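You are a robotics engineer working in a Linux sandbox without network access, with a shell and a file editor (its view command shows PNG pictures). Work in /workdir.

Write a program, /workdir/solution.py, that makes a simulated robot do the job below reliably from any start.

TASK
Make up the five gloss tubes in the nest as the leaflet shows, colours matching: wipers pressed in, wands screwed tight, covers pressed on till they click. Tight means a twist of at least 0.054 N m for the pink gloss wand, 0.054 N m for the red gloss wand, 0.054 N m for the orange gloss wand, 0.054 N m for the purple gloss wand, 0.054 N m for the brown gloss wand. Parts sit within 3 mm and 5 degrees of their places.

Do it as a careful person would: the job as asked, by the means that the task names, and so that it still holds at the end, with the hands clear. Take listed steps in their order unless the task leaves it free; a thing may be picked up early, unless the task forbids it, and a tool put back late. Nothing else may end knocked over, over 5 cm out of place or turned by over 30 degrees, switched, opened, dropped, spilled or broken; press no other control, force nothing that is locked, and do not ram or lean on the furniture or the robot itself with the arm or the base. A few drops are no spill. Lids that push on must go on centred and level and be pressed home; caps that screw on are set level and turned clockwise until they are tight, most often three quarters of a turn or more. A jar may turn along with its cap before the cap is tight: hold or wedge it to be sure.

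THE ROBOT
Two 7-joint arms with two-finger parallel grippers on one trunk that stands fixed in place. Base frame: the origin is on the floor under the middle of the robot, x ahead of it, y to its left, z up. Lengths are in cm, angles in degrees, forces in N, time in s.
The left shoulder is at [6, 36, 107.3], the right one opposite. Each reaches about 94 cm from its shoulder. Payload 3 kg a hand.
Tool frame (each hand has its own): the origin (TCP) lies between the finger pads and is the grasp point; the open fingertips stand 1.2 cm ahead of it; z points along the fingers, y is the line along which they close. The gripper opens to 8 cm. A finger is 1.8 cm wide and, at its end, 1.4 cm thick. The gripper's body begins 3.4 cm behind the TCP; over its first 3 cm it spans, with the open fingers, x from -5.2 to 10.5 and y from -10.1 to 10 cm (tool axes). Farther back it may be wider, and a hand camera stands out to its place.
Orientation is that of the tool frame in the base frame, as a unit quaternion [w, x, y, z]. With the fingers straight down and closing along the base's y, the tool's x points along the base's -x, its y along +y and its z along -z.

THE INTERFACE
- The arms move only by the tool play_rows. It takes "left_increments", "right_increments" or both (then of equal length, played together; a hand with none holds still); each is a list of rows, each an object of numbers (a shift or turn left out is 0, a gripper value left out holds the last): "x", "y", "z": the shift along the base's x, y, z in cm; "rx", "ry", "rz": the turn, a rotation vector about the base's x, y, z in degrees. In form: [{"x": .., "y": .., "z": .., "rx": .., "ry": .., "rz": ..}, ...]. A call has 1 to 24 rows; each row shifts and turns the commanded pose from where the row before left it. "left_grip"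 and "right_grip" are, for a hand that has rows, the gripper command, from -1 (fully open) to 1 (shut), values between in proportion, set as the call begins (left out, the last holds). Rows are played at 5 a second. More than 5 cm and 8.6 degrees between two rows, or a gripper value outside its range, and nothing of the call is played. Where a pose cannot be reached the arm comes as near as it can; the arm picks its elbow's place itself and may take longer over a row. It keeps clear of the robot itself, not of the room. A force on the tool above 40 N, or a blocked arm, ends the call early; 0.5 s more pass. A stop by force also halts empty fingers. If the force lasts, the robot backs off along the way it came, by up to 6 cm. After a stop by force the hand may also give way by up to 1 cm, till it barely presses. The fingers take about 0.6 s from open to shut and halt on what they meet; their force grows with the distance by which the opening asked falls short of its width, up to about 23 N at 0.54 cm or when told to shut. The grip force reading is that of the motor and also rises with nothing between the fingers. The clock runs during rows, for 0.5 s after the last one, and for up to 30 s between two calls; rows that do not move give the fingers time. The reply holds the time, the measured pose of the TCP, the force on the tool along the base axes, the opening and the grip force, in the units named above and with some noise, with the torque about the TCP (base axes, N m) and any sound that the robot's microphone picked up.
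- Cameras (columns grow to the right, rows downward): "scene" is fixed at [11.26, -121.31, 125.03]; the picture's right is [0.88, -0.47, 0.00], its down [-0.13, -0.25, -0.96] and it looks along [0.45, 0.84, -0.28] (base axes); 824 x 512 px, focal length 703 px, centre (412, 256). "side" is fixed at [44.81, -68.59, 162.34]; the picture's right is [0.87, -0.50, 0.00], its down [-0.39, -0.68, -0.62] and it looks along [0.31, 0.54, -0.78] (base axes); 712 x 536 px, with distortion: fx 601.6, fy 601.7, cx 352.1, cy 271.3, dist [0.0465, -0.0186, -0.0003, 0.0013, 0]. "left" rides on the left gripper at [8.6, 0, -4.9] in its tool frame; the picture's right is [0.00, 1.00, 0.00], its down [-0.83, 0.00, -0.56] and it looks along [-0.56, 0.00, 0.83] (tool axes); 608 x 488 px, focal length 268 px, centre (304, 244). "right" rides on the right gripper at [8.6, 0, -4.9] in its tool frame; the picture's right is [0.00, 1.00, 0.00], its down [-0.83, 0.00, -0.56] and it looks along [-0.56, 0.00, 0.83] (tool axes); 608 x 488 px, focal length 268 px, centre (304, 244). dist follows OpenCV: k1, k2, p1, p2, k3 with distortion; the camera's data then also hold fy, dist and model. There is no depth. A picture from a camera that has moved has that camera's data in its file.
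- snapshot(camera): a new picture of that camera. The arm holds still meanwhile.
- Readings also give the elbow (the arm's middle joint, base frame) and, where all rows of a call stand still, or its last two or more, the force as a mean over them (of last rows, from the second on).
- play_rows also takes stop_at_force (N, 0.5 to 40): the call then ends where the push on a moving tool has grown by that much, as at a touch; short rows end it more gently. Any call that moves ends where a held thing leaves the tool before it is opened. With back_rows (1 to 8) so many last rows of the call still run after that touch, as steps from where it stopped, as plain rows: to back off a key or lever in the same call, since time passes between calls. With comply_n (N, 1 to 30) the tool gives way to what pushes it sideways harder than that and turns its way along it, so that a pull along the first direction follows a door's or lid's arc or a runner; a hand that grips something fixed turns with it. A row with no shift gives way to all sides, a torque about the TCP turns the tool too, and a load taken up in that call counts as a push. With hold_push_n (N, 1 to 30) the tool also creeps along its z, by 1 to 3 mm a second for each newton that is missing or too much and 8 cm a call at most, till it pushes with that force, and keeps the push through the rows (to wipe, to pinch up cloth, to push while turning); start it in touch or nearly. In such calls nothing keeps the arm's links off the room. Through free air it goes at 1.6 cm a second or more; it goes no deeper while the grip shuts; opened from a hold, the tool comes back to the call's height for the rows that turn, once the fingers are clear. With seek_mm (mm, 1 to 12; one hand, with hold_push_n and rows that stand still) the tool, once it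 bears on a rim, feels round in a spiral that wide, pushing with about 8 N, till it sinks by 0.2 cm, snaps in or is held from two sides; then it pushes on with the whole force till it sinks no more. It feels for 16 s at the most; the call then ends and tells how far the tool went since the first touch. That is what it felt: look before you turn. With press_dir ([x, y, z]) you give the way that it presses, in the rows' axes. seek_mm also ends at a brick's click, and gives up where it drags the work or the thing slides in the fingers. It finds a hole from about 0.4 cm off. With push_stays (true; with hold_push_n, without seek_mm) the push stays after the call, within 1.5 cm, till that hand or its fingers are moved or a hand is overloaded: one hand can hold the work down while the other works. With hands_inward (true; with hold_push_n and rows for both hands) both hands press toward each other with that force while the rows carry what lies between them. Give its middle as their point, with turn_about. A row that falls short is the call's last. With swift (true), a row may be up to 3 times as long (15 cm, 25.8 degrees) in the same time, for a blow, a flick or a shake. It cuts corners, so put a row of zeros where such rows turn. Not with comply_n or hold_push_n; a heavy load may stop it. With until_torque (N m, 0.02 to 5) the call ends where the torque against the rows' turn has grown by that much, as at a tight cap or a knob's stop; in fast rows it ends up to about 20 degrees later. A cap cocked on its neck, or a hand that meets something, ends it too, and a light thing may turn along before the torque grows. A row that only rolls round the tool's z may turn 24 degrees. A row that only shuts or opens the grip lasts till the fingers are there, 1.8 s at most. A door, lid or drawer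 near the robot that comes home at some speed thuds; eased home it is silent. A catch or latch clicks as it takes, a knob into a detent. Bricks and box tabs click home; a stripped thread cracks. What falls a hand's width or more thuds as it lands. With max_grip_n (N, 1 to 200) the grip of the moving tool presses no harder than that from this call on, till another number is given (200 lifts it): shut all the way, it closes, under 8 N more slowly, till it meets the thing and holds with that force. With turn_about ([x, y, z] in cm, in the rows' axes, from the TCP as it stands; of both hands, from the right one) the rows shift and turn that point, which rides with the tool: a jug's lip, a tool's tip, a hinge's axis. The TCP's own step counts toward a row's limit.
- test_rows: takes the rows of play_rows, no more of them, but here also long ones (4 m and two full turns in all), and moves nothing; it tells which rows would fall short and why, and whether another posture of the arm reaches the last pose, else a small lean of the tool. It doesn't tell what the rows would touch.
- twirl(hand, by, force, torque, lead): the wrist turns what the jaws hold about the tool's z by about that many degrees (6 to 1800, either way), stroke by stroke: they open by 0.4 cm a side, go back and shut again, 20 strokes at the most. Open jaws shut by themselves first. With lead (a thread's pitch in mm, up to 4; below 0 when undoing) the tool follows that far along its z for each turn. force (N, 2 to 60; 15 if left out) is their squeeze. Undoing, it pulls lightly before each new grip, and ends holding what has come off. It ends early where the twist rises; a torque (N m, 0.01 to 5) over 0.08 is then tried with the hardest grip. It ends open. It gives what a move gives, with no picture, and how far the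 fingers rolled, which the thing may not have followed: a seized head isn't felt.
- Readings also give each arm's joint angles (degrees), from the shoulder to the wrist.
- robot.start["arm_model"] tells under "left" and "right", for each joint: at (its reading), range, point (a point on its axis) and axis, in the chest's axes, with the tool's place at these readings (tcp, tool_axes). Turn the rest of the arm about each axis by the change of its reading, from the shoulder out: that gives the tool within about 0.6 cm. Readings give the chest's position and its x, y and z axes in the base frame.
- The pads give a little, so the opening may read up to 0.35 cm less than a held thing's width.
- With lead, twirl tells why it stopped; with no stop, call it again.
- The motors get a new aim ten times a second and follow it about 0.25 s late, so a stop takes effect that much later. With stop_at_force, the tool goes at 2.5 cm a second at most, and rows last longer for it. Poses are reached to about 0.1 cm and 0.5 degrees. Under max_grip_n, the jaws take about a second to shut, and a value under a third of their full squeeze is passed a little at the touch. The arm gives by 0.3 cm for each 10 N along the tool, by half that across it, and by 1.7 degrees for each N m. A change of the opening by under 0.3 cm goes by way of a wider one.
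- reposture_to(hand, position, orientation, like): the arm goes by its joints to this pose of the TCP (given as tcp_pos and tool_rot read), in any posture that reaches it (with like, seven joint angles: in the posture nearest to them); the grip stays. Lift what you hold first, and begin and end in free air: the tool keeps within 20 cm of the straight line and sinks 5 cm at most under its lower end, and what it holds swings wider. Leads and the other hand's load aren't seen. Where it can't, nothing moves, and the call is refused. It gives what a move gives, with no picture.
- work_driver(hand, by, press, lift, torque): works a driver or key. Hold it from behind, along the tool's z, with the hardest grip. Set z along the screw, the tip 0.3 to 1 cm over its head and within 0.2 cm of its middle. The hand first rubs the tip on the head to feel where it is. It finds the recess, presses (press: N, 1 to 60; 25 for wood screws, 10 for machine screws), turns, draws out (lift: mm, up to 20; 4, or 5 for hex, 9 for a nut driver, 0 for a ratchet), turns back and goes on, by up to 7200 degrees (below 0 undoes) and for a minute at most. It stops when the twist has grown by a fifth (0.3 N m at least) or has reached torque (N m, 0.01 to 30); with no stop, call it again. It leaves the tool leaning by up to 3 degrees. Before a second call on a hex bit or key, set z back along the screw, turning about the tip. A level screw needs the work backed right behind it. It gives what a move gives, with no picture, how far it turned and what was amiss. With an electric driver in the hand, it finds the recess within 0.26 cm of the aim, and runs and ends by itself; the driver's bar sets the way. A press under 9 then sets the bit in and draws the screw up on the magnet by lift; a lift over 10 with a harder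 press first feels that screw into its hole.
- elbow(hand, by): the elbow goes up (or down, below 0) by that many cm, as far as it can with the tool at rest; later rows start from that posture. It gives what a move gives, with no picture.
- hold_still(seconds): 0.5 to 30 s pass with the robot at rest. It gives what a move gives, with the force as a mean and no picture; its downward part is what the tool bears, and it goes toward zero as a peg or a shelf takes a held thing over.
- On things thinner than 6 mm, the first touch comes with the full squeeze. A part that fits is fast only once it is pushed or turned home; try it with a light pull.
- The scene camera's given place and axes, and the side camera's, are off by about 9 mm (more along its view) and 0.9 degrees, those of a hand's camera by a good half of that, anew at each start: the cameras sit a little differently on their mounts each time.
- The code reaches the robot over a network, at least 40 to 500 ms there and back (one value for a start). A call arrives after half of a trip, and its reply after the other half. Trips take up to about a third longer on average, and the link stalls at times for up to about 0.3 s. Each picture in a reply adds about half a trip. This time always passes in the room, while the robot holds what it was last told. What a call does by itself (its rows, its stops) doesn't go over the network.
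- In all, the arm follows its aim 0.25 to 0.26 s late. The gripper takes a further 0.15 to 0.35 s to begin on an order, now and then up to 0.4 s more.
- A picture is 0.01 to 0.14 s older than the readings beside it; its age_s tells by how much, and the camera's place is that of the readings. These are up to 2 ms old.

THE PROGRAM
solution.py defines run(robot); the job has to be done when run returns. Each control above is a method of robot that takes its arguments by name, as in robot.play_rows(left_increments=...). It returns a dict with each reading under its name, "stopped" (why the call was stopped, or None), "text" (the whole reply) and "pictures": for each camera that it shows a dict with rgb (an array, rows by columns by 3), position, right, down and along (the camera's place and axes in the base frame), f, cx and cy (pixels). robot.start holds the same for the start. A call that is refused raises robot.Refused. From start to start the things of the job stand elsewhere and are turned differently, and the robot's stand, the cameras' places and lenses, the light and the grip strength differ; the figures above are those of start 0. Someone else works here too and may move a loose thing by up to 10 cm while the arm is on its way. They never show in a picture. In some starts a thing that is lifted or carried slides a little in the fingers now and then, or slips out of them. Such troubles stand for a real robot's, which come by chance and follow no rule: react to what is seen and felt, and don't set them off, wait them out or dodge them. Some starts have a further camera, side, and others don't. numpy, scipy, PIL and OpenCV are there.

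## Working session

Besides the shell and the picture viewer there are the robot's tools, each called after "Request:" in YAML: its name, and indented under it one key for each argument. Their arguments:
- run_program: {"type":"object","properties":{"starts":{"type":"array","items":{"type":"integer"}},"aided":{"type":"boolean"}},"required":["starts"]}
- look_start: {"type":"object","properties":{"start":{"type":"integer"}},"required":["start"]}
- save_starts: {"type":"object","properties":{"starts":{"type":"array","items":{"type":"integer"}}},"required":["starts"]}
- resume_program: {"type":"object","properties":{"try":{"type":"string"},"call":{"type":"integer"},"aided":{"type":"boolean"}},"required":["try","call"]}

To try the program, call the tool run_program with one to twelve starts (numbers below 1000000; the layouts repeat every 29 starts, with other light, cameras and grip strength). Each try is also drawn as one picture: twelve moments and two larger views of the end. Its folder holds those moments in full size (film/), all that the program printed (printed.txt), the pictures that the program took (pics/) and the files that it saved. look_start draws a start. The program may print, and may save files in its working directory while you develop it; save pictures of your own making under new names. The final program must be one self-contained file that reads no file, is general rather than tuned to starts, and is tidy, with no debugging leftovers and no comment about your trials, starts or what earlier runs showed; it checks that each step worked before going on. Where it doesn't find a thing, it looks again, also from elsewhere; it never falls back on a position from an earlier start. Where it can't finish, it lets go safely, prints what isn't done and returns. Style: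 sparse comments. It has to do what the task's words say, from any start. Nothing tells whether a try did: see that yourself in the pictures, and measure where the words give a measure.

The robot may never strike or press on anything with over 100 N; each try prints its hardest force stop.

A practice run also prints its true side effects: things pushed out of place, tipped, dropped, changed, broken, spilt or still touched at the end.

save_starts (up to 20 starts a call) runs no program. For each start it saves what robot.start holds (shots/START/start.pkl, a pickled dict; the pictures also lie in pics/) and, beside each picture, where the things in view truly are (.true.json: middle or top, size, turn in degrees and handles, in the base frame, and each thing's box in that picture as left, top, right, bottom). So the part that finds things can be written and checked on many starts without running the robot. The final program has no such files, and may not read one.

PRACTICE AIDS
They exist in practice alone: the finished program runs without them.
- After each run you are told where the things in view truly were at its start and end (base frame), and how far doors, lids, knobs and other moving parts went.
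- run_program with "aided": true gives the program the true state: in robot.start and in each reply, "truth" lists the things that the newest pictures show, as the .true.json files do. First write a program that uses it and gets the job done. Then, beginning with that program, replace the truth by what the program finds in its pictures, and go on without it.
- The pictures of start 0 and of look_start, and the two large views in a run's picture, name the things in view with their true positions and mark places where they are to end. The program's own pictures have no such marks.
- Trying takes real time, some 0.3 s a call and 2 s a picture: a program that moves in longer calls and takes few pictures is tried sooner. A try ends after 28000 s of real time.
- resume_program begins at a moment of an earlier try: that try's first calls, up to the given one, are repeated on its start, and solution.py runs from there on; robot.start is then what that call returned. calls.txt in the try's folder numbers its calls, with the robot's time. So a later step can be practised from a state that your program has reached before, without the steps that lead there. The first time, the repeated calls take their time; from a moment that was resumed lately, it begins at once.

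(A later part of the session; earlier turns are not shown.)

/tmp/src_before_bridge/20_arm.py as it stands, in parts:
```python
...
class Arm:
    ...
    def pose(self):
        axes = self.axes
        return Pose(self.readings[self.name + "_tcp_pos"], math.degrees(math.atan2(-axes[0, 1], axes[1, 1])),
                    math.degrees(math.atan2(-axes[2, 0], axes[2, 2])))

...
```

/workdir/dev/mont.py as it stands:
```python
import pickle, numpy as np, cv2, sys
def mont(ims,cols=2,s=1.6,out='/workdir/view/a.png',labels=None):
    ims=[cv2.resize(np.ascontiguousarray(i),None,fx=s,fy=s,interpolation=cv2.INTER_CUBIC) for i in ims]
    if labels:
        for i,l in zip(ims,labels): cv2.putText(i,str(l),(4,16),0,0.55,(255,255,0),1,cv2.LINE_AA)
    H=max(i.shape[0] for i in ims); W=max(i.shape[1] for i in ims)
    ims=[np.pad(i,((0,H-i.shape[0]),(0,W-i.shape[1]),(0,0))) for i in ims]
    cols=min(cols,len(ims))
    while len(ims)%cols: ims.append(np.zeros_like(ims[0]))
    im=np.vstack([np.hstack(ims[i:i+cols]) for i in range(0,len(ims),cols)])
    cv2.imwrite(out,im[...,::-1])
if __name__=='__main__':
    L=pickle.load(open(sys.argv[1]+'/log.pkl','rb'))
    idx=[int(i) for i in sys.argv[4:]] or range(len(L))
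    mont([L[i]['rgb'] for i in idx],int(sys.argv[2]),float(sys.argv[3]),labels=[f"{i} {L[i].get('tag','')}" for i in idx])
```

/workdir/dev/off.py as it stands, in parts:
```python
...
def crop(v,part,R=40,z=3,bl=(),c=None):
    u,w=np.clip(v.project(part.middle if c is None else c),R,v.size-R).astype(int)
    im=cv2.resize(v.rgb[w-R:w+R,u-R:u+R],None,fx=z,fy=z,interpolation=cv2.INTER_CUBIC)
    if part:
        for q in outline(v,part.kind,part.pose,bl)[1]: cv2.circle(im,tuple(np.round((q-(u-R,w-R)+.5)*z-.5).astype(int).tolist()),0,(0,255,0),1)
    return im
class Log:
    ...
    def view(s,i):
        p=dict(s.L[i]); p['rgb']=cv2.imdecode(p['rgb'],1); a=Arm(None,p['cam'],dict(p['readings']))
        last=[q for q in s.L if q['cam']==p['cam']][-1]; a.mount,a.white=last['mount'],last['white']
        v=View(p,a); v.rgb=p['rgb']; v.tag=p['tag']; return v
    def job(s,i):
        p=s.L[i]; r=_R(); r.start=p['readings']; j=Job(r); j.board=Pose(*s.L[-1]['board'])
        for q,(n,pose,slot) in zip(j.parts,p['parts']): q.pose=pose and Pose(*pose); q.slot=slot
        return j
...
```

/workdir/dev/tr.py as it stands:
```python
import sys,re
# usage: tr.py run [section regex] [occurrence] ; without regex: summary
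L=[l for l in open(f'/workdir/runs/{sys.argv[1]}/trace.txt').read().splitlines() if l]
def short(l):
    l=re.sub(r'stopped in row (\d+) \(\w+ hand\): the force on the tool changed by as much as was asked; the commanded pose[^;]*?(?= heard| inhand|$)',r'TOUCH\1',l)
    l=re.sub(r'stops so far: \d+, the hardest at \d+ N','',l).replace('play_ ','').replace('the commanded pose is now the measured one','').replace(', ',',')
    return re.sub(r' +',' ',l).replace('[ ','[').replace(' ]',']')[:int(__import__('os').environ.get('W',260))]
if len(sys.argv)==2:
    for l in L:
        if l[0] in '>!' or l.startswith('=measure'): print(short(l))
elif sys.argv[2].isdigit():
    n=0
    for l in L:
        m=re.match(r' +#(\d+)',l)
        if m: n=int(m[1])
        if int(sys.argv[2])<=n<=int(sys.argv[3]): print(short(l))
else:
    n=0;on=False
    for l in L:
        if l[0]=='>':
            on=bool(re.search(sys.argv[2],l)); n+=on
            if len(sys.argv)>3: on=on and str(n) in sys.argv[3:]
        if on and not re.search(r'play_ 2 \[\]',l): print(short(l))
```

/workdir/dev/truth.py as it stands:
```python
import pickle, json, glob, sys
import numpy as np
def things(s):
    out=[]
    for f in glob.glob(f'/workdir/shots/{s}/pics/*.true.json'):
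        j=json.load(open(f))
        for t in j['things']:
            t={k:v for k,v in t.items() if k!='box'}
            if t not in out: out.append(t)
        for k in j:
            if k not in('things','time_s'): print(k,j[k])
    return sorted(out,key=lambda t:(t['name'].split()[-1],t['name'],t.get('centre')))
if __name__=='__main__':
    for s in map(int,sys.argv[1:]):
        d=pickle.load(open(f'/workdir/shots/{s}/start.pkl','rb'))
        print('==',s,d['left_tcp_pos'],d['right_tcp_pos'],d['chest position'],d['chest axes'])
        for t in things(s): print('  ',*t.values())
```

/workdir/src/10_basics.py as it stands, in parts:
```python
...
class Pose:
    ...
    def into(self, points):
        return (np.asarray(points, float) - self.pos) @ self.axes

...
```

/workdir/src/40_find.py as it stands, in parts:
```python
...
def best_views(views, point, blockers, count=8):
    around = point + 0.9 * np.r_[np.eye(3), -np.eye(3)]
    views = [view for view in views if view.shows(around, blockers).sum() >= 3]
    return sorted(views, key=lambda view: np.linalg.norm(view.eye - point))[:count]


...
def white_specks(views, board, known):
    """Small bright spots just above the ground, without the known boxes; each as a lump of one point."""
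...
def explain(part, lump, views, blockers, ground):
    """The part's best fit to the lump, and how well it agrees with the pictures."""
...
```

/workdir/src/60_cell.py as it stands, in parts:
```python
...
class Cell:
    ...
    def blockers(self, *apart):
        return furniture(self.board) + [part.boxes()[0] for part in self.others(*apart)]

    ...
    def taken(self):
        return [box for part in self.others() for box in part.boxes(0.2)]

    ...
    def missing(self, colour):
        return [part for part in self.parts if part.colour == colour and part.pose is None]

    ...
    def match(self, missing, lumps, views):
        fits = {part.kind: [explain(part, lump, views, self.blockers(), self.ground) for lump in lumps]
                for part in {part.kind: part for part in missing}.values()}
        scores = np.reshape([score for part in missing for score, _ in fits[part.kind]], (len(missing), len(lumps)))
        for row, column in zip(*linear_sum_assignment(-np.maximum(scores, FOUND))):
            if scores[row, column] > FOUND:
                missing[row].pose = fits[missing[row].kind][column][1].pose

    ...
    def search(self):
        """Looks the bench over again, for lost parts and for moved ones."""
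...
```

```bash
cd /workdir; W=200 python3 dev/tr.py 032_start201 | sed -n '/wiper/,$p' | head -60; grep "^= white" runs/032_start201/trace.txt; grep -B6 "fell short" runs/032_start200/trace.txt | cut -c1-260
```

```text
>pick white wiper left skew 0 cost 0.3 from [50.48 33.51 78.95] 270 0 to [62.5 -5.99 85.3] 270 0
=measure white wiper True agree 0.95 at [50.48 33.54 77.07] 0.0 0.0 moved [-0. 0.03 0.01] 0.0 
>insert white wiper 4 left skew 0 cost 0.3 from [50.48 33.51 78.95] 270 0 to [62.5 -5.99 85.3] 270 0
>press white wiper 8 
>pick white wiper left skew 0 cost 0.3 from [55.48 33.51 78.95] 270 0 to [62.5 -0.99 85.3] 270 0
=measure white wiper True agree 0.95 at [55.47 33.53 77.07] 0.0 0.0 moved [-0.01 0.02 0.] 0.0 
>insert white wiper 3 left skew 0 cost 0.3 from [55.48 33.51 78.95] 270 0 to [62.5 -0.99 85.3] 270 0
!insert white wiper 3: it slipped out of the fingers
>search 
>survey 
>identify 
>pick white wiper left skew 0 cost 0.3 from [60.48 33.51 78.95] 270 0 to [62.5 4.01 85.3] 270 0
=measure white wiper True agree 0.95 at [60.46 33.54 77.07] 0.0 0.0 moved [-0.03 0.03 0.01] 0.0 
>insert white wiper 2 left skew 0 cost 0.3 from [60.48 33.51 78.95] 270 0 to [62.5 4.01 85.3] 270 0
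>press white wiper 8 
>pick white wiper left skew 0 cost 0.3 from [65.48 33.52 78.95] 270 0 to [62.5 9.01 85.3] 270 0
=measure white wiper True agree 0.95 at [65.47 33.55 77.07] 0.0 0.0 moved [-0.01 0.03 0.01] 0.0 
>insert white wiper 1 left skew 0 cost 0.3 from [65.48 33.52 78.95] 270 0 to [62.5 9.01 85.3] 270 0
>press white wiper 8 
>pick white wiper left skew 0 cost 0.3 from [70.48 33.52 78.95] 270 0 to [62.49 14.01 85.3] 315 0
=measure white wiper True agree 0.95 at [70.46 33.54 77.07] 0.0 0.0 moved [-0.02 0.02 0.01] 0.0 
>insert white wiper 0 left skew 0 cost 0.3 from [70.48 33.52 78.95] 270 0 to [62.49 14.01 85.3] 315 0
>press white wiper 8 
>plan_stopover white wiper 3 0 
>plan_stopover white wiper 3 20 
>plan_stopover white wiper 3 -20 
>plan_stopover white wiper 3 40 
>plan_stopover white wiper 3 -40 
>plan_stopover white wiper 3 60 
>plan_stopover white wiper 3 -60 
>pick white wiper left skew -60 cost 3.7 from [57.58 22.06 77.42] 283 0 to [48.99 4.02 77.57] 255 0
=measure white wiper True agree 0.58 at [58.61 22.36 76.36] 180.1 81.1 moved [0.1 0.22 0.01] 16.7 
!pick white wiper: the fingers met something
>search 
>survey 
>identify 
>plan_stopover white wiper 3 0 
>pick white wiper right skew 0 cost 3.6 from [57.87 21.88 77.32] 453 0 to [49.09 3.6 77.47] 405 0
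=measure white wiper True agree 0.97 at [57.87 22.93 76.34] 272.0 80.9 moved [0.06 -0.02 -0.01] -1.0 
>put_down 
>search 
>survey 
>identify 
>pick white wiper left skew 0 cost 10.7 from [49.08 3.34 77.49] 224 36 to [61.58 -0.99 84.85] 0 -45
=measure white wiper True agree 0.97 at [49.98 4.31 76.36] 227.1 81.1 moved [-0.01 0.09 0.] 3.0 
>insert white wiper 3 left skew 0 cost 10.7 from [49.08 3.34 77.49] 224 36 to [61.58 -0.99 84.85] 0 -45
!insert white wiper 3: it would not go in
>put_back 
>put_down 
!put_down : it slipped out of the fingers
>search 
>survey 
>identify 
>plan_stopover white wiper 3 0 
>plan_stopover white wiper 3 20 
>plan_stopover white wiper 3 -20 
>plan_stopover white wiper 3 40 
>plan_stopover white wiper 3 -40 
>plan_stopover white wiper 3 60 
>plan_stopover white wiper 3 -60 
= white wiper [-10.   29.5   1.2] 0 0
= white wiper [-5.  29.5  1.2] 0 0
= white wiper [ 0.  29.5  1.2] 0 0
= white wiper [ 5.  29.5  1.2] 0 0
= white wiper [10.  29.5  1.2] 0 0
= white wiper [-1.97 18.14  0.48] 163 81
= white wiper [-2.68 18.94  0.48] 273 81
= white wiper [-10.51   0.22   0.49] 224 81
= white wiper [-10.05 -30.03   1.15] 0 180
   #746 t1636.8 l play_ 6 [] [ 57.48 -20.77  91.4 ] -60.3 -10.1 F[-0.6, -0.2, -0.4] T-0.03 o2.13 
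   #747 pic 81
!SLID purple cover [ 1.08  0.   -0.11] -29.6
   #748 t1639.7 l play_ 8 [4] [ 57.45 -20.79  89.3 ] -60.0 10.7 F[0.3, 0.3, -1.0] T0.0 o2.12 left hand out of reach, approached as far as the arm can: row 6 (row 6: the arm is stretched; short by 0.4 cm and 4.0 degrees) 
   #749 t1642.3 l play_ 9 [4] [ 56.84 -20.32  88.89] -60.1 12.8 F[-0.1, -0.2, -1.1] T-0.02 o2.12 
   #750 t1643.4 l play_ 4 [] [ 56.83 -20.32  88.87] -60.0 12.9 F[-0.2, 0.4, 0.0] T0.0 o2.12 left hand out of reach, approached as far as the arm can: row 1 (row 1: the arm is stretched; short by 1.4 cm and 7.0 degrees) 
!insert purple cover 3: the left arm fell short
```

```bash
cd /workdir && for r in runs/02[0-9]* runs/03*; do python3 - $r <<'E'
import sys,re,os
f=sys.argv[1]+'/trace.txt'
if os.path.exists(f):
  L=open(f).read().splitlines()
  for i,l in enumerate(L):
    m=re.match(r'>pick white wiper (\w+) (?:skew (\S+) )?cost \S+ from \[.*?\] (\S+) (\S+) to \[(.*?)\] (\S+) (\S+)',l)
    if not m: continue
    j=next((k for k in range(i+1,len(L)) if L[k].startswith(('>pick','>inspect'))),len(L)); S=L[i:j]
    me=[x for x in S if x.startswith('=measure')]
    if not me: continue
    lean=re.search(r'\] (\S+) (\S+) moved',me[0])[2]; z=float(re.search(r'at \[(.*?)\]',me[0])[1].split()[2])
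    if float(lean)==0 and abs(z-77.1)<.2: continue
    ih=[re.sub(' +',' ',re.search(r' o(\S+)',x)[1]+' '+x[x.index('inhand')+7:]) for x in S if 'inhand' in x]
    out=[x[x.index(':')+2:] for x in S if x.startswith(('!pick','!insert','!put_down','!fasten'))]+[x[14:] for x in S if x.startswith('= white')]+['PRESSED']*any(x.startswith('>press white') for x in S)
    print(sys.argv[1][5:],'skew',m[2],'part',lean,'tool',m[4],'>',m[7],'slot' if float(m[5].split()[2])>83 else 'down',ih[:1],ih[3:4],out)
E
done
```

```text
020_start31 skew 0 part 0.0 tool 0 > 0 slot ['1.25 [ 0.02 -0.02 0.05] tilt 2'] ['1.25 [-0.01 0.09 0.04] tilt 2'] ['PRESSED']
020_start31 skew 0 part 0.0 tool -20 > -20 slot ['1.17 [0. 0.07 0.19] tilt 11'] ['1.17 [0.01 0.11 0.13] tilt 11'] ['PRESSED']
020_start32 skew 0 part 0.0 tool 0 > 0 slot ['1.18 [0.07 0.03 0.06] tilt 0'] ['1.16 [ 0.1 -0.01 0.09] tilt 0'] ['PRESSED']
020_start36 skew 0 part 0.0 tool 0 > 0 slot ['1.19 [-0.04 -0.09 0.12] tilt 9'] ['1.19 [ 0.07 -0.09 0.15] tilt 9'] ['PRESSED']
020_start36 skew 0 part 0.0 tool 0 > 0 slot ['1.17 [ 0.04 -0.02 0.07] tilt 3'] ['1.17 [ 0.08 -0.04 0.08] tilt 3'] ['it does not go home', 'it does not go home', 'PRESSED']
020_start37 skew 0 part 0.0 tool 0 > 0 slot ['1.25 [0.03 0.03 0.07] tilt 0'] ['1.25 [ 0.02 -0.01 0.05] tilt 0'] ['PRESSED']
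020_start37 skew 0 part 0.0 tool 0 > 0 slot [] [] ['it does not go home', '[-14.11 -19.68   0.49] 304 81', 'PRESSED']
020_start39 skew -60 part 80.9 tool -10 > -10 down [] [] ['the right arm was stopped: stopped in row 5 (right hand): the held thing left the tool; the commanded pose is now the measured one', '[ 1.4  -2.9   3.29] 0 0']
031_start108 skew 0 part 0.0 tool 0 > 0 slot ['1.22 [-0.07 -0.01 0.09] tilt 0'] ['1.22 [-0.03 -0.03 0.02] tilt 0'] ['PRESSED']
031_start108 skew 0 part 80.8 tool 36 > -45 slot [] [] ['the fingers did not close on it', '[-5.98 24.78  0.49] 284 81']
031_start109 skew 0 part 81.1 tool 0 > 0 down ['1.13 [-0.1 0.01 -0.02] tilt 81'] ['1.13 [-0.11 0.02 -0.03] tilt 81'] ['[-11.62   8.59   0.5 ] 330 81']
031_start109 skew 0 part 81.1 tool 0 > 0 down ['1.12 [ 0.11 -0.01 0.03] tilt 81'] ['1.12 [ 0.1 -0.03 -0.04] tilt 81'] ['[-10.77   8.46   0.5 ] 202 81']
031_start109 skew 0 part 81.2 tool 36 > -45 slot ['0.83 [-0.07 -0.02 0.01] tilt 88'] ['0.82 [-0.07 -0.03 -0.05] tilt 169'] ['it would not go in', '[-11.92   7.92   0.5 ] 32 81']
031_start109 skew 0 part 81.1 tool 0 > 0 down ['1.17 [-0.01 -0.06 -0.07] tilt 81'] ['1.17 [ 0.01 -0.02 -0.04] tilt 81'] ['[-11.6    8.33   0.49] 333 81']
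031_start109 skew 0 part 81.0 tool 0 > 0 down ['1.14 [ 0.12 -0.01 0.54] tilt 89'] ['1.14 [ 0.16 -0.03 0.55] tilt 89'] ['[ -5.64 -30.04   0.49] 3 81']
031_start109 skew 90 part 80.8 tool 0 > 0 down [] [] ['the fingers did not close on it', '[-10.52   8.12   0.49] 218 81']
031_start109 skew 0 part 81.2 tool 36 > -45 slot ['0.87 [-0.11 0.02 0.02] tilt 90'] ['0.87 [-0.17 0.03 -0.05] tilt 171'] ['it would not go in', '[-11.6    7.13   0.51] 47 81']
031_start116 skew -40 part 81.0 tool 10 > 10 down ['1.11 [-0.72 0.04 -0.13] tilt 88'] ['1.11 [-0.67 0.07 -0.12] tilt 88'] ['[-12.04   7.68   0.49] 52 81']
031_start116 skew 0 part 80.9 tool 0 > 0 down ['1.12 [ 0.02 0.01 -0.01] tilt 81'] ['1.12 [-0.01 0.04 0.01] tilt 81'] ['[-14.07 -19.23   0.49] 301 81']
031_start116 skew 20 part 81.0 tool 36 > 36 down [] [] ['it slipped out of the fingers', '[-10.01 -30.01   1.15] 0 180']
032_start201 skew -60 part 81.1 tool 0 > 0 down [] [] ['the fingers met something', '[-2.68 18.94  0.48] 273 81']
032_start201 skew 0 part 80.9 tool 0 > 0 down [] [] ['[-10.51   0.22   0.49] 224 81']
032_start201 skew 0 part 81.1 tool 36 > -45 slot [] [] ['it would not go in', 'it slipped out of the fingers', '[-10.05 -30.03   1.15] 0 180']
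```

```bash
cd /workdir && W=170 python3 dev/tr.py 032_start201 "pick white|insert white|put_back" 13 14 15| grep -v "pic " | tail -n +8 | cut -c1-150 | head -70; ls runs/032_start201/film
```

```text
=measure white wiper True agree 0.97 at [49.98 4.31 76.36] 227.1 81.1 moved [-0.01 0.09 0.] 3.0 
 #612 t1085.0 l 3 [] [48.98 3.33 86.96] -132.7 36.0 F[-0.3,-0.4,0.3] T0.03 o2.2 
 #613 t1089.6 l 19 [5] [49.27 3.34 78.11] -132.7 36.0 F[0.9,0.3,0.7] T0.02 o2.2 
 #614 t1091.4 l 5 [5] [49.22 3.34 77.49] -132.7 36.0 F[-0.8,-0.7,-0.4] T0.0 o2.2 
 #615 t1093.1 l 4 [] [49.19 3.41 77.41] -132.7 36.0 F[-0.5,-0.4,-0.4] T0.01 o2.2 
 #616 t1094.7 l 4 [] [49.16 3.35 77.52] -132.7 36.0 F[-0.2,0.4,0.1] T0.0 o2.2 
 #617 t1098.6 l 6 [7,1.0] [49.14 3.38 77.5] -132.6 36.4 F[-0.3,0.4,0.3] T-0.02 o1.16 
 #618 t1100.6 l 6 [200] [49.14 3.38 77.5] -132.6 36.4 F[0.1,0.6,-0.1] T-0.01 o1.12 
 #619 t1102.8 l 7 [] [49.18 3.34 78.78] -132.6 36.4 F[-0.2,0.1,0.1] T-0.03 o1.12 
 #620 t1105.2 l 8 [] [49.2 3.3 86.94] -132.6 36.4 F[0.6,-0.4,0.6] T0.01 o1.12 
>insert white wiper 3 left skew 0 cost 10.7 from [49.08 3.34 77.49] 224 36 to [61.58 -0.99 84.85] 0 -45
 #622 t1111.3 l 24 [] [58.32 11.46 91.57] 0.0 -7.3 F[-1.0,-0.8,-1.0] T-0.01 o1.12 
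 #623 t1113.7 l 8 [] [61.66 -0.9 89.64] -0.0 -44.7 F[-0.4,-0.2,0.5] T-0.01 o1.12 
 #624 t1116.2 l 8 [3.2] [61.63 -0.96 86.2] -0.0 -44.7 F[0.1,-0.8,-0.6] T-0.02 o1.12 
 #625 t1117.8 l 4 [3.2] [61.63 -0.96 85.65] -0.2 -44.7 F[0.0,-0.7,-0.3] T0.01 o1.12 
 #626 t1119.4 l 4 [] [61.58 -1.01 85.73] -0.2 -44.7 F[0.1,0.5,-0.1] T-0.02 o1.12 
 #627 t1122.8 l 12 [3.2] [61.56 -1.04 85.2] -0.0 -44.7 F[-0.9,-0.8,1.5] T0.02 o1.12 TOUCH12
 #628 t1124.4 l 6 [5.2] [61.55 -1.05 85.2] -0.0 -44.7 F[-0.2,0.4,0.7] T0.01 o1.12 TOUCH4
 #629 t1126.0 l 4 [] [61.61 -1.01 86.07] -0.1 -44.6 F[0.2,-0.1,-0.1] T-0.01 o1.12 
 #630 t1127.2 l 2 [3.2] [61.57 -0.97 86.25] -0.1 -45.0 F[0.7,-0.2,-0.8] T-0.02 o1.12 
 #631 t1128.8 l 4 [3.2] [61.5 -1.01 85.74] -0.1 -45.0 F[0.6,-0.2,-0.4] T0.01 o1.12 
 #632 t1130.4 l 4 [] [61.61 -0.97 85.7] -0.1 -44.7 F[-0.4,-0.2,0.7] T0.02 o1.12 
 #633 t1133.1 l 12 [3.2] [61.65 -1.02 85.21] -0.1 -44.7 F[0.5,0.4,0.2] T0.03 o1.12 TOUCH9
 #634 t1134.5 l 6 [5.2] [61.63 -1.04 85.18] -0.0 -44.6 F[-0.4,-0.7,1.2] T0.03 o1.12 TOUCH3
 #635 t1136.3 l 5 [] [61.59 -1.02 86.2] -0.0 -44.6 F[-0.5,0.6,0.3] T0.01 o1.12 
 #636 t1137.6 l 2 [3.2] [61.57 -1. 86.35] -0.0 -44.6 F[-0.6,0.1,-0.8] T0.03 o1.12 
 #637 t1139.4 l 5 [3.2] [61.56 -1.01 85.79] -0.0 -44.6 F[0.9,0.1,0.0] T-0.02 o1.12 
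 #638 t1142.5 l 13 [3.2] [61.58 -1. 85.23] -0.0 -44.6 F[0.4,-0.4,-1.3] T-0.03 o1.12 TOUCH12
 #639 t1144.1 l 6 [5.2] [61.56 -1.03 85.19] -0.0 -44.6 F[0.3,1.7,0.4] T0.01 o1.12 TOUCH4
 #640 t1145.7 l 4 [] [61.5 -0.95 86.08] 0.3 -44.8 F[0.6,0.2,-0.9] T-0.01 o1.12 
 #641 t1146.9 l 2 [3.2] [61.68 -0.97 86.29] 0.3 -44.8 F[0.1,-0.5,0.8] T0.01 o1.12 
 #642 t1148.5 l 4 [3.2] [61.61 -1.02 85.78] 0.3 -44.8 F[-0.4,0.5,0.5] T0.01 o1.12 
 #643 t1150.1 l 4 [] [61.69 -1.06 85.7] -0.2 -44.8 F[-0.4,-1.4,-0.7] T-0.03 o1.12 
 #644 t1151.8 l 4 [] [61.67 -0.97 85.8] -0.2 -44.8 F[-0.3,-0.3,0.1] T-0.01 o1.12 
 #645 t1155.1 l 13 [3.2] [61.72 -0.97 85.25] -0.3 -44.8 F[0.1,-0.7,0.1] T0.0 o1.12 TOUCH13
 #646 t1156.7 l 6 [5.2] [61.69 -1. 85.22] -0.2 -44.8 F[-0.4,0.6,0.1] T-0.03 o1.12 TOUCH4
 #647 t1158.3 l 4 [] [61.67 -1.04 86.18] -0.2 -44.8 F[0.3,0.5,0.0] T0.02 o1.12 
 #648 t1159.5 l 2 [3.2] [61.54 -0.98 86.25] -0.1 -44.7 F[0.0,0.2,-0.1] T0.0 o1.12 
 #649 t1161.1 l 4 [3.2] [61.45 -0.91 85.69] -0.2 -44.7 F[-0.1,0.1,-0.7] T-0.01 o1.12 
 #650 t1162.7 l 4 [] [61.54 -0.97 85.74] -0.2 -44.7 F[-0.7,0.3,0.5] T0.03 o1.12 
 #651 t1164.4 l 4 [] [61.5 -0.94 85.83] 0.3 -44.7 F[-0.1,-0.1,-0.4] T0.04 o1.12 
 #652 t1166.0 l 4 [] [61.53 -0.98 85.69] 0.3 -44.7 F[0.0,0.0,-0.3] T-0.03 o1.12 
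 #653 t1169.1 l 12 [3.2] [61.38 -0.95 85.2] 0.3 -44.7 F[-0.7,0.3,0.4] T-0.04 o1.12 TOUCH11
 #654 t1170.7 l 6 [5.2] [61.43 -0.99 85.19] 0.1 -44.8 F[-0.4,1.2,1.0] T-0.05 o1.12 TOUCH4
 #655 t1172.3 l 4 [] [61.41 -0.93 86.16] -0.0 -44.7 F[-0.7,0.3,0.4] T0.02 o1.12 
 #656 t1173.5 l 2 [3.2] [61.53 -0.88 86.31] -0.0 -44.8 F[-0.1,-0.4,-0.2] T0.0 o1.12 
 #657 t1175.2 l 4 [3.2] [61.58 -0.94 85.82] -0.0 -44.8 F[-0.3,0.3,-0.4] T-0.03 o1.12 
 #658 t1176.8 l 4 [] [61.6 -0.95 85.78] -0.0 -44.8 F[-0.3,-0.1,-0.3] T-0.01 o1.12 
 #659 t1178.4 l 4 [] [61.6 -0.94 85.77] -0.0 -44.8 F[-1.0,0.3,-0.1] T0.01 o1.12 
 #660 t1181.8 l 13 [3.2] [61.63 -0.98 85.18] -0.0 -44.8 F[-0.8,-0.6,2.4] T0.03 o1.12 
 #661 t1183.4 l 8 [3.2] [61.62 -1.02 85.18] -0.0 -44.8 F[-0.1,-0.8,1.1] T0.0 o1.12 TOUCH4
 #662 t1185.0 l 6 [5.2] [61.63 -1.09 85.21] -0.0 -44.8 F[1.0,0.8,0.7] T-0.02 o1.12 TOUCH4
 #663 t1186.5 l 4 [] [61.69 -1.04 86.19] -0.0 -44.8 F[-0.3,0.2,-0.1] T-0.03 o1.12 
 #664 t1187.8 l 2 [3.2] [61.55 -1. 86.26] 0.0 -44.4 F[0.0,-0.4,-0.8] T0.02 o1.12 
 #665 t1189.4 l 4 [3.2] [61.62 -1.13 85.63] -0.0 -44.7 F[-1.2,0.9,-0.7] T0.0 o1.12 
 #666 t1191.0 l 4 [] [61.57 -1.06 85.72] -0.0 -44.7 F[0.0,-0.5,-0.5] T-0.01 o1.12 
 #667 t1194.2 l 12 [3.2] [61.6 -1.03 85.2] -0.0 -44.7 F[-0.9,0.1,-0.2] T0.01 o1.12 TOUCH12
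 #668 t1195.8 l 6 [5.2] [61.59 -1.04 85.19] -0.0 -44.8 F[-1.0,0.2,0.7] T0.01 o1.12 TOUCH4
 #669 t1197.4 l 4 [] [61.61 -1. 86.07] -0.0 -44.7 F[0.6,0.3,-0.2] T0.01 o1.12 
 #670 t1198.6 l 2 [3.2] [61.77 -1. 86.31] -0.0 -44.7 F[0.1,0.3,-0.1] T0.02 o1.12 
 #671 t1200.2 l 4 [3.2] [61.76 -1.03 85.72] -0.0 -44.7 F[0.5,0.5,0.6] T0.03 o1.12 
 #672 t1203.2 l 12 [3.2] [61.74 -1.02 85.28] -0.0 -44.7 F[-0.8,0.5,-0.3] T-0.02 o1.12 TOUCH11
 #673 t1204.7 l 6 [5.2] [61.75 -1.07 85.26] -0.0 -44.8 F[-0.1,0.0,1.6] T0.05 o1.12 TOUCH4
 #674 t1206.4 l 4 [] [61.8 -1.02 86.14] -0.0 -44.7 F[-1.0,0.8,-0.1] T0.02 o1.12 
 #675 t1207.6 l 2 [3.2] [61.35 -1. 86.26] -0.0 -44.7 F[0.1,-0.2,0.3] T0.01 o1.12 
 #676 t1209.2 l 4 [3.2] [61.37 -1.02 85.64] -0.0 -44.7 F[0.2,0.4,0.4] T-0.02 o1.12 
 #677 t1210.8 l 4 [] [61.38 -1. 85.65] -0.0 -44.7 F[0.0,-0.3,-0.2] T0.0 o1.12 
 #678 t1213.8 l 11 [3.2] [61.43 -1.05 85.15] 0.1 -44.8 F[0.5,0.3,2.7] T0.0 o1.12 
 #679 t1215.5 l 8 [3.2] [61.46 -1.04 85.14] -0.0 -44.8 F[-0.1,0.0,1.1] T0.04 o1.12 TOUCH4
 #680 t1217.0 l 6 [5.2] [61.44 -1.02 85.14] -0.0 -44.8 F[-0.1,-0.6,0.7] T0.02 o1.12 TOUCH4
00_0s.png
01_53s.png
02_133s.png
03_213s.png
04_327s.png
05_504s.png
06_814s.png
07_1016s.png
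08_1253s.png
09_1545s.png
10_1993s.png
11_2370s.png
```

```bash
cd /workdir && cat > dev/t_wid.py <<'E'
exec(open('/workdir/dev/off.py').read())
import re
ims=[];lab=[]
for r in sys.argv[1:]:
    g=Log(r); T=open(f'/workdir/runs/{r}/trace.txt').read().splitlines(); pics=[]; first=True
    for k,l in enumerate(T):
        if l.startswith('>survey'): pics=[]
        m=re.search(r'pic (\d+)',l)
        if m: pics.append(int(m[1]))
        if l.startswith('>identify'):
            if first: first=False; continue
            res=[x for x in T[k+1:k+3] if x.startswith('= white')]
            if not res or '29.5 ' in res[0]: continue
            j=g.job(pics[-1]); V=[g.view(i) for i in pics]
            tr={tuple(t['centre']):t for i in pics for t in g.L[i]['readings'].get('truth') or [] if t['name']=='wiper'}
            tr=[(j.board.into(t['centre']).round(1),t['yaw'],t['tilt']) for t in tr.values() if t['centre'][2]<83 and abs(t['centre'][2]-77.7)>.11]
            print(r,pics[0],res[0][14:],'true',tr)
            p=(j.missing('white') or [None])[0]
            if not p: print('   none missing'); continue
            for s in white_specks(V,j.board,j.taken()):
                sc,f=explain(p,s,V,j.blockers(),j.ground)
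                if sc>.3:
                    print('    ',j.board.into(s[0]).round(1),round(sc,2),j.board.into(f.middle).round(1),round(f.pose.yaw),round(f.pose.lean))
                    if sc>.5:
                        for v in best_views(V,f.middle,j.blockers(),2): ims.append(crop(v,None,20,4,c=f.middle)); lab.append(f'{r[-3:]} {pics[0]} {sc:.2f}')
mont(ims,10,1,labels=lab)
E
python3 dev/t_wid.py 032_start201 031_start109 031_start116 031_start108
```

```text
032_start201 44 [-1.97 18.14  0.48] 163 81 true []
     [-2.8 18.4  1. ] 0.62 [-2.4 18.3  0.6] 163 81
     [16.  51.2  0.1] 0.32 [16.2 51.3 -0.3] 228 81
     [ -9.8 -30.    1. ] 0.57 [-10.2 -30.1   0.6] 15 81
032_start201 71 [-2.68 18.94  0.48] 273 81 true []
     [-2.6 18.4  1. ] 1.16 [-2.7 18.4  0.6] 273 81
     [ -5. -30.   1.] 0.57 [ -5.  -30.    0.7] 0 180
     [ -9.8 -30.    1. ] 0.56 [-10.2 -30.    0.6] 3 81
032_start201 92 [-10.51   0.22   0.49] 224 81 true []
     [-11.   -0.2   1. ] 1.01 [-10.9  -0.1   0.6] 224 81
     [ -9.8 -30.    1. ] 0.55 [-10.1 -29.9   0.6] 341 81
     [ 10. -30.   1.] 0.52 [ 10.1 -30.2   0.6] 119 81
     [ -5. -30.   1.] 0.62 [ -5.  -30.1   0.6] 149 81
032_start201 113 [-10.05 -30.03   1.15] 0 180 true []
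     [-11.4  -0.6   1. ] 0.56 [-11.4  -0.7   0.7] 0 180
     [ 8.2 44.8  0.1] 0.37 [ 7.8 44.9 -0.3] 4 81
     [-10. -30.   1.] 0.56 [-10.  -30.    0.7] 0 180
     [ 9.2 46.4  0.1] 0.42 [ 9.5 46.5 -0.2] 0 180
     [ 9.6 47.2  0.1] 0.35 [ 9.9 47.1 -0.2] 0 180
031_start109 42 [-4.1  23.31  0.48] 94 81 true [(array([-4.1, 23.9,  0.5]), 24.0, 81)]
     [-4.2 24.   1. ] 1.13 [-4.1 23.8  0.6] 94 81
     [-10.  -29.8   1. ] 0.55 [-10.  -30.    0.7] 0 180
     [-13.6 -20.2   1. ] 0.46 [-13.7 -20.2   0.5] 0 0
     [ -5.  -29.8   1. ] 0.57 [ -4.9 -30.    0.6] 141 81
031_start109 87 [-11.62   8.59   0.5 ] 330 81 true [(array([-11. ,   8.3,   0.5]), 68.0, 81)]
     [-11.    8.2   1. ] 0.64 [-11.2   8.3   0.6] 330 81
     [ -9.8 -30.    1. ] 0.5 [-10.1 -29.9   0.6] 338 81
     [  9.8 -29.8   1. ] 0.53 [ 10.1 -30.    0.6] 168 81
     [-13.8 -20.2   1. ] 0.44 [-13.7 -20.1   0.6] 0 180
031_start109 108 [-10.77   8.46   0.5 ] 202 81 true [(array([-11.4,   8.2,   0.5]), -29.0, 81)]
     [-11.4   8.2   1. ] 0.67 [-11.2   8.3   0.6] 202 81
     [-10. -30.   1.] 0.57 [-10.1 -30.    0.7] 0 180
031_start109 129 [-11.92   7.92   0.5 ] 32 81 true [(array([-11.4,   8.2,   0.5]), -39.0, 81)]
     [-11.4   8.2   1. ] 1.03 [-11.5   8.2   0.6] 32 81
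     [11.4 52.8  0.1] 0.35 [11.4 52.9 -0.4] 0 0
     [ -9.8 -30.    1. ] 0.53 [-10.1 -29.9   0.6] 329 81
     [ 9.6 43.8  0.1] 0.41 [ 9.8 43.7 -0.3] 165 81
     [ -5. -30.   1.] 0.56 [ -5.  -30.    0.7] 0 180
     [  9.8 -29.8   1. ] 0.48 [ 10.1 -30.1   0.6] 143 81
031_start109 150 [-11.6    8.33   0.49] 333 81 true [(array([-11. ,   8.1,   0.5]), 67.0, 81)]
     [-11.   8.   1.] 0.58 [-11.2   8.1   0.6] 333 81
     [-13.8 -20.    1. ] 0.48 [-14.  -19.7   0.6] 295 81
     [-10. -30.   1.] 0.53 [-10.  -30.    0.7] 0 180
     [13.2 52.4  0.1] 0.35 [13.2 52.6 -0.3] 0 180
     [  4.8 -30.    1. ] 0.48 [  4.9 -30.    0.5] 0 0
031_start109 171 [ -5.64 -30.04   0.49] 3 81 true [(array([-11. ,   7.7,   0.5]), 131.0, 81)]
     [-11.    7.6   1. ] 0.51 [-10.8   7.8   0.6] 205 81
     [ -9.8 -30.    1. ] 0.54 [-10.  -30.    0.7] 0 180
     [ -5. -30.   1.] 0.69 [ -5.1 -30.    0.6] 3 81
     [ 12.  -20.4   7. ] 0.34 [ 11.6 -20.2   6.6] -14 81
031_start109 192 [-10.52   8.12   0.49] 218 81 true [(array([-11. ,   7.7,   0.5]), 131.0, 81)]
     [-11.    7.6   1. ] 0.51 [-10.9   7.8   0.6] 218 81
     [ -9.8 -29.8   1. ] 0.5 [-10.2 -29.9   0.6] 15 81
     [11.6 52.8  0.1] 0.3 [11.5 52.8 -0.4] 0 0
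     [  9.8 -29.8   1. ] 0.49 [ 10.1 -30.    0.6] 169 81
     [ -4.8 -30.    1. ] 0.5 [ -4.9 -30.    0.7] 0 180
031_start109 213 [-11.6    7.13   0.51] 47 81 true [(array([-11.2,   7.6,   0.5]), 132.0, 81)]
     [-11.    7.6   1. ] 1.09 [-11.3   7.5   0.6] 47 81
     [16.2 51.6  0.1] 0.32 [16.6 51.7 -0.2] 0 180
     [-10.  -29.8   1. ] 0.55 [ -9.9 -30.1   0.6] 147 81
     [-13.6 -19.4   1. ] 0.57 [-13.8 -19.2   0.5] 0 0
     [ -5.  -29.8   1. ] 0.48 [ -5.  -29.9   0.5] 0 0
     [  4.8 -30.    1. ] 0.52 [  5.1 -30.    0.6] 162 81
031_start116 60 [-1.67  8.39  3.79] 41 81 true [(array([-1. ,  9. ,  3.7]), 52.0, 81)]
     [-1.   9.   4.3] 0.63 [-1.3  8.7  3.9] 41 81
     [ -9.8 -30.    1. ] 0.52 [-10.  -30.    0.7] 0 180
     [  9.8 -30.    1. ] 0.5 [ 10.1 -30.    0.6] 181 81
031_start116 105 [-12.04   7.68   0.49] 52 81 true [(array([-11.7,   8.1,   0.5]), -59.0, 81)]
     [-11.6   8.2   1. ] 1.08 [-11.7   8.1   0.6] 52 81
     [ 8.4 45.2  0.1] 0.34 [ 8.1 44.9 -0.3] 83 81
031_start116 126 [-14.07 -19.23   0.49] 301 81 true [(array([-11. ,   8. ,   0.5]), 25.0, 81)]
     [-11.   8.   1.] 0.59 [-11.2   8.2   0.6] 327 81
     [ 9.  43.4  0.1] 0.34 [ 9.2 43.5 -0.3] 223 81
     [ 12.4 -20.4   7. ] 0.42 [ 12.  -20.4   6.6] -2 81
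     [-13.6 -19.8   1. ] 0.6 [-13.8 -19.7   0.6] 301 81
     [ -9.8 -30.    1. ] 0.52 [-10.1 -29.9   0.6] -8 81
031_start116 146 [-10.01 -30.01   1.15] 0 180 true [(array([-11. ,   8. ,   0.5]), 25.0, 81)]
     [-11.   8.   1.] 0.49 [-11.2   8.2   0.6] 301 81
     [13.6 52.   0.1] 0.33 [13.9 51.9 -0.2] 0 180
     [-13.8 -20.    1. ] 0.46 [-13.7 -20.2   0.5] 0 0
     [-10. -30.   1.] 0.6 [-10.  -30.    0.7] 0 180
     [ 12.  -20.6   7. ] 0.44 [ 12.  -20.4   6.6] 257 81
031_start108 40 [-9.37 26.69  0.01] 0 0 true [(array([-9.4, 26.8,  0.6]), 89.0, 0)]
     [-9.6 26.8  1. ] 1.23 [-9.4 26.7  0.5] 0 0
     [-14.4 -31.4   1. ] 0.5 [-14.2 -31.5   0.6] 177 81
     [10.2 47.2  0.1] 0.4 [10.  47.1 -0.3] 0 180
     [ 9.  45.6  0.1] 0.32 [ 9.3 45.6 -0.3] 110 81
     [-10.  -29.8   1. ] 0.55 [-10.  -29.9   0.7] 0 180
031_start108 58 [-10.11 -29.32   0.49] 277 81 true [(array([-9.4, 26.8,  0.6]), 89.0, 0), (array([-5.8, 24.4,  0.5]), -171.0, 81)]
     [-6.  24.2  1. ] 0.56 [-5.9 24.   0.6] 75 81
     [-10. -30.   1.] 0.69 [-10.1 -29.8   0.6] 277 81
     [ 12.4 -20.4   7. ] 0.32 [ 12.1 -20.2   6.6] 349 81
     [ 10.  -29.8   1. ] 0.5 [  9.8 -29.9   0.7] 0 180
     [-14.4 -31.2   1. ] 0.39 [-14.4 -31.    0.7] 0 180
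031_start108 87 [-5.98 24.78  0.49] 284 81 true [(array([-5.8, 24.4,  0.5]), -171.0, 81)]
     [-6.  24.2  1. ] 1.08 [-5.9 24.3  0.6] 284 81
     [ -9.8 -29.8   1. ] 0.5 [-10.1 -30.1   0.6] 43 81
     [-13.8 -19.8   1. ] 0.47 [-13.5 -20.    0.6] 143 81
     [  9.8 -29.8   1. ] 0.5 [ 10.1 -29.9   0.6] 181 81
```

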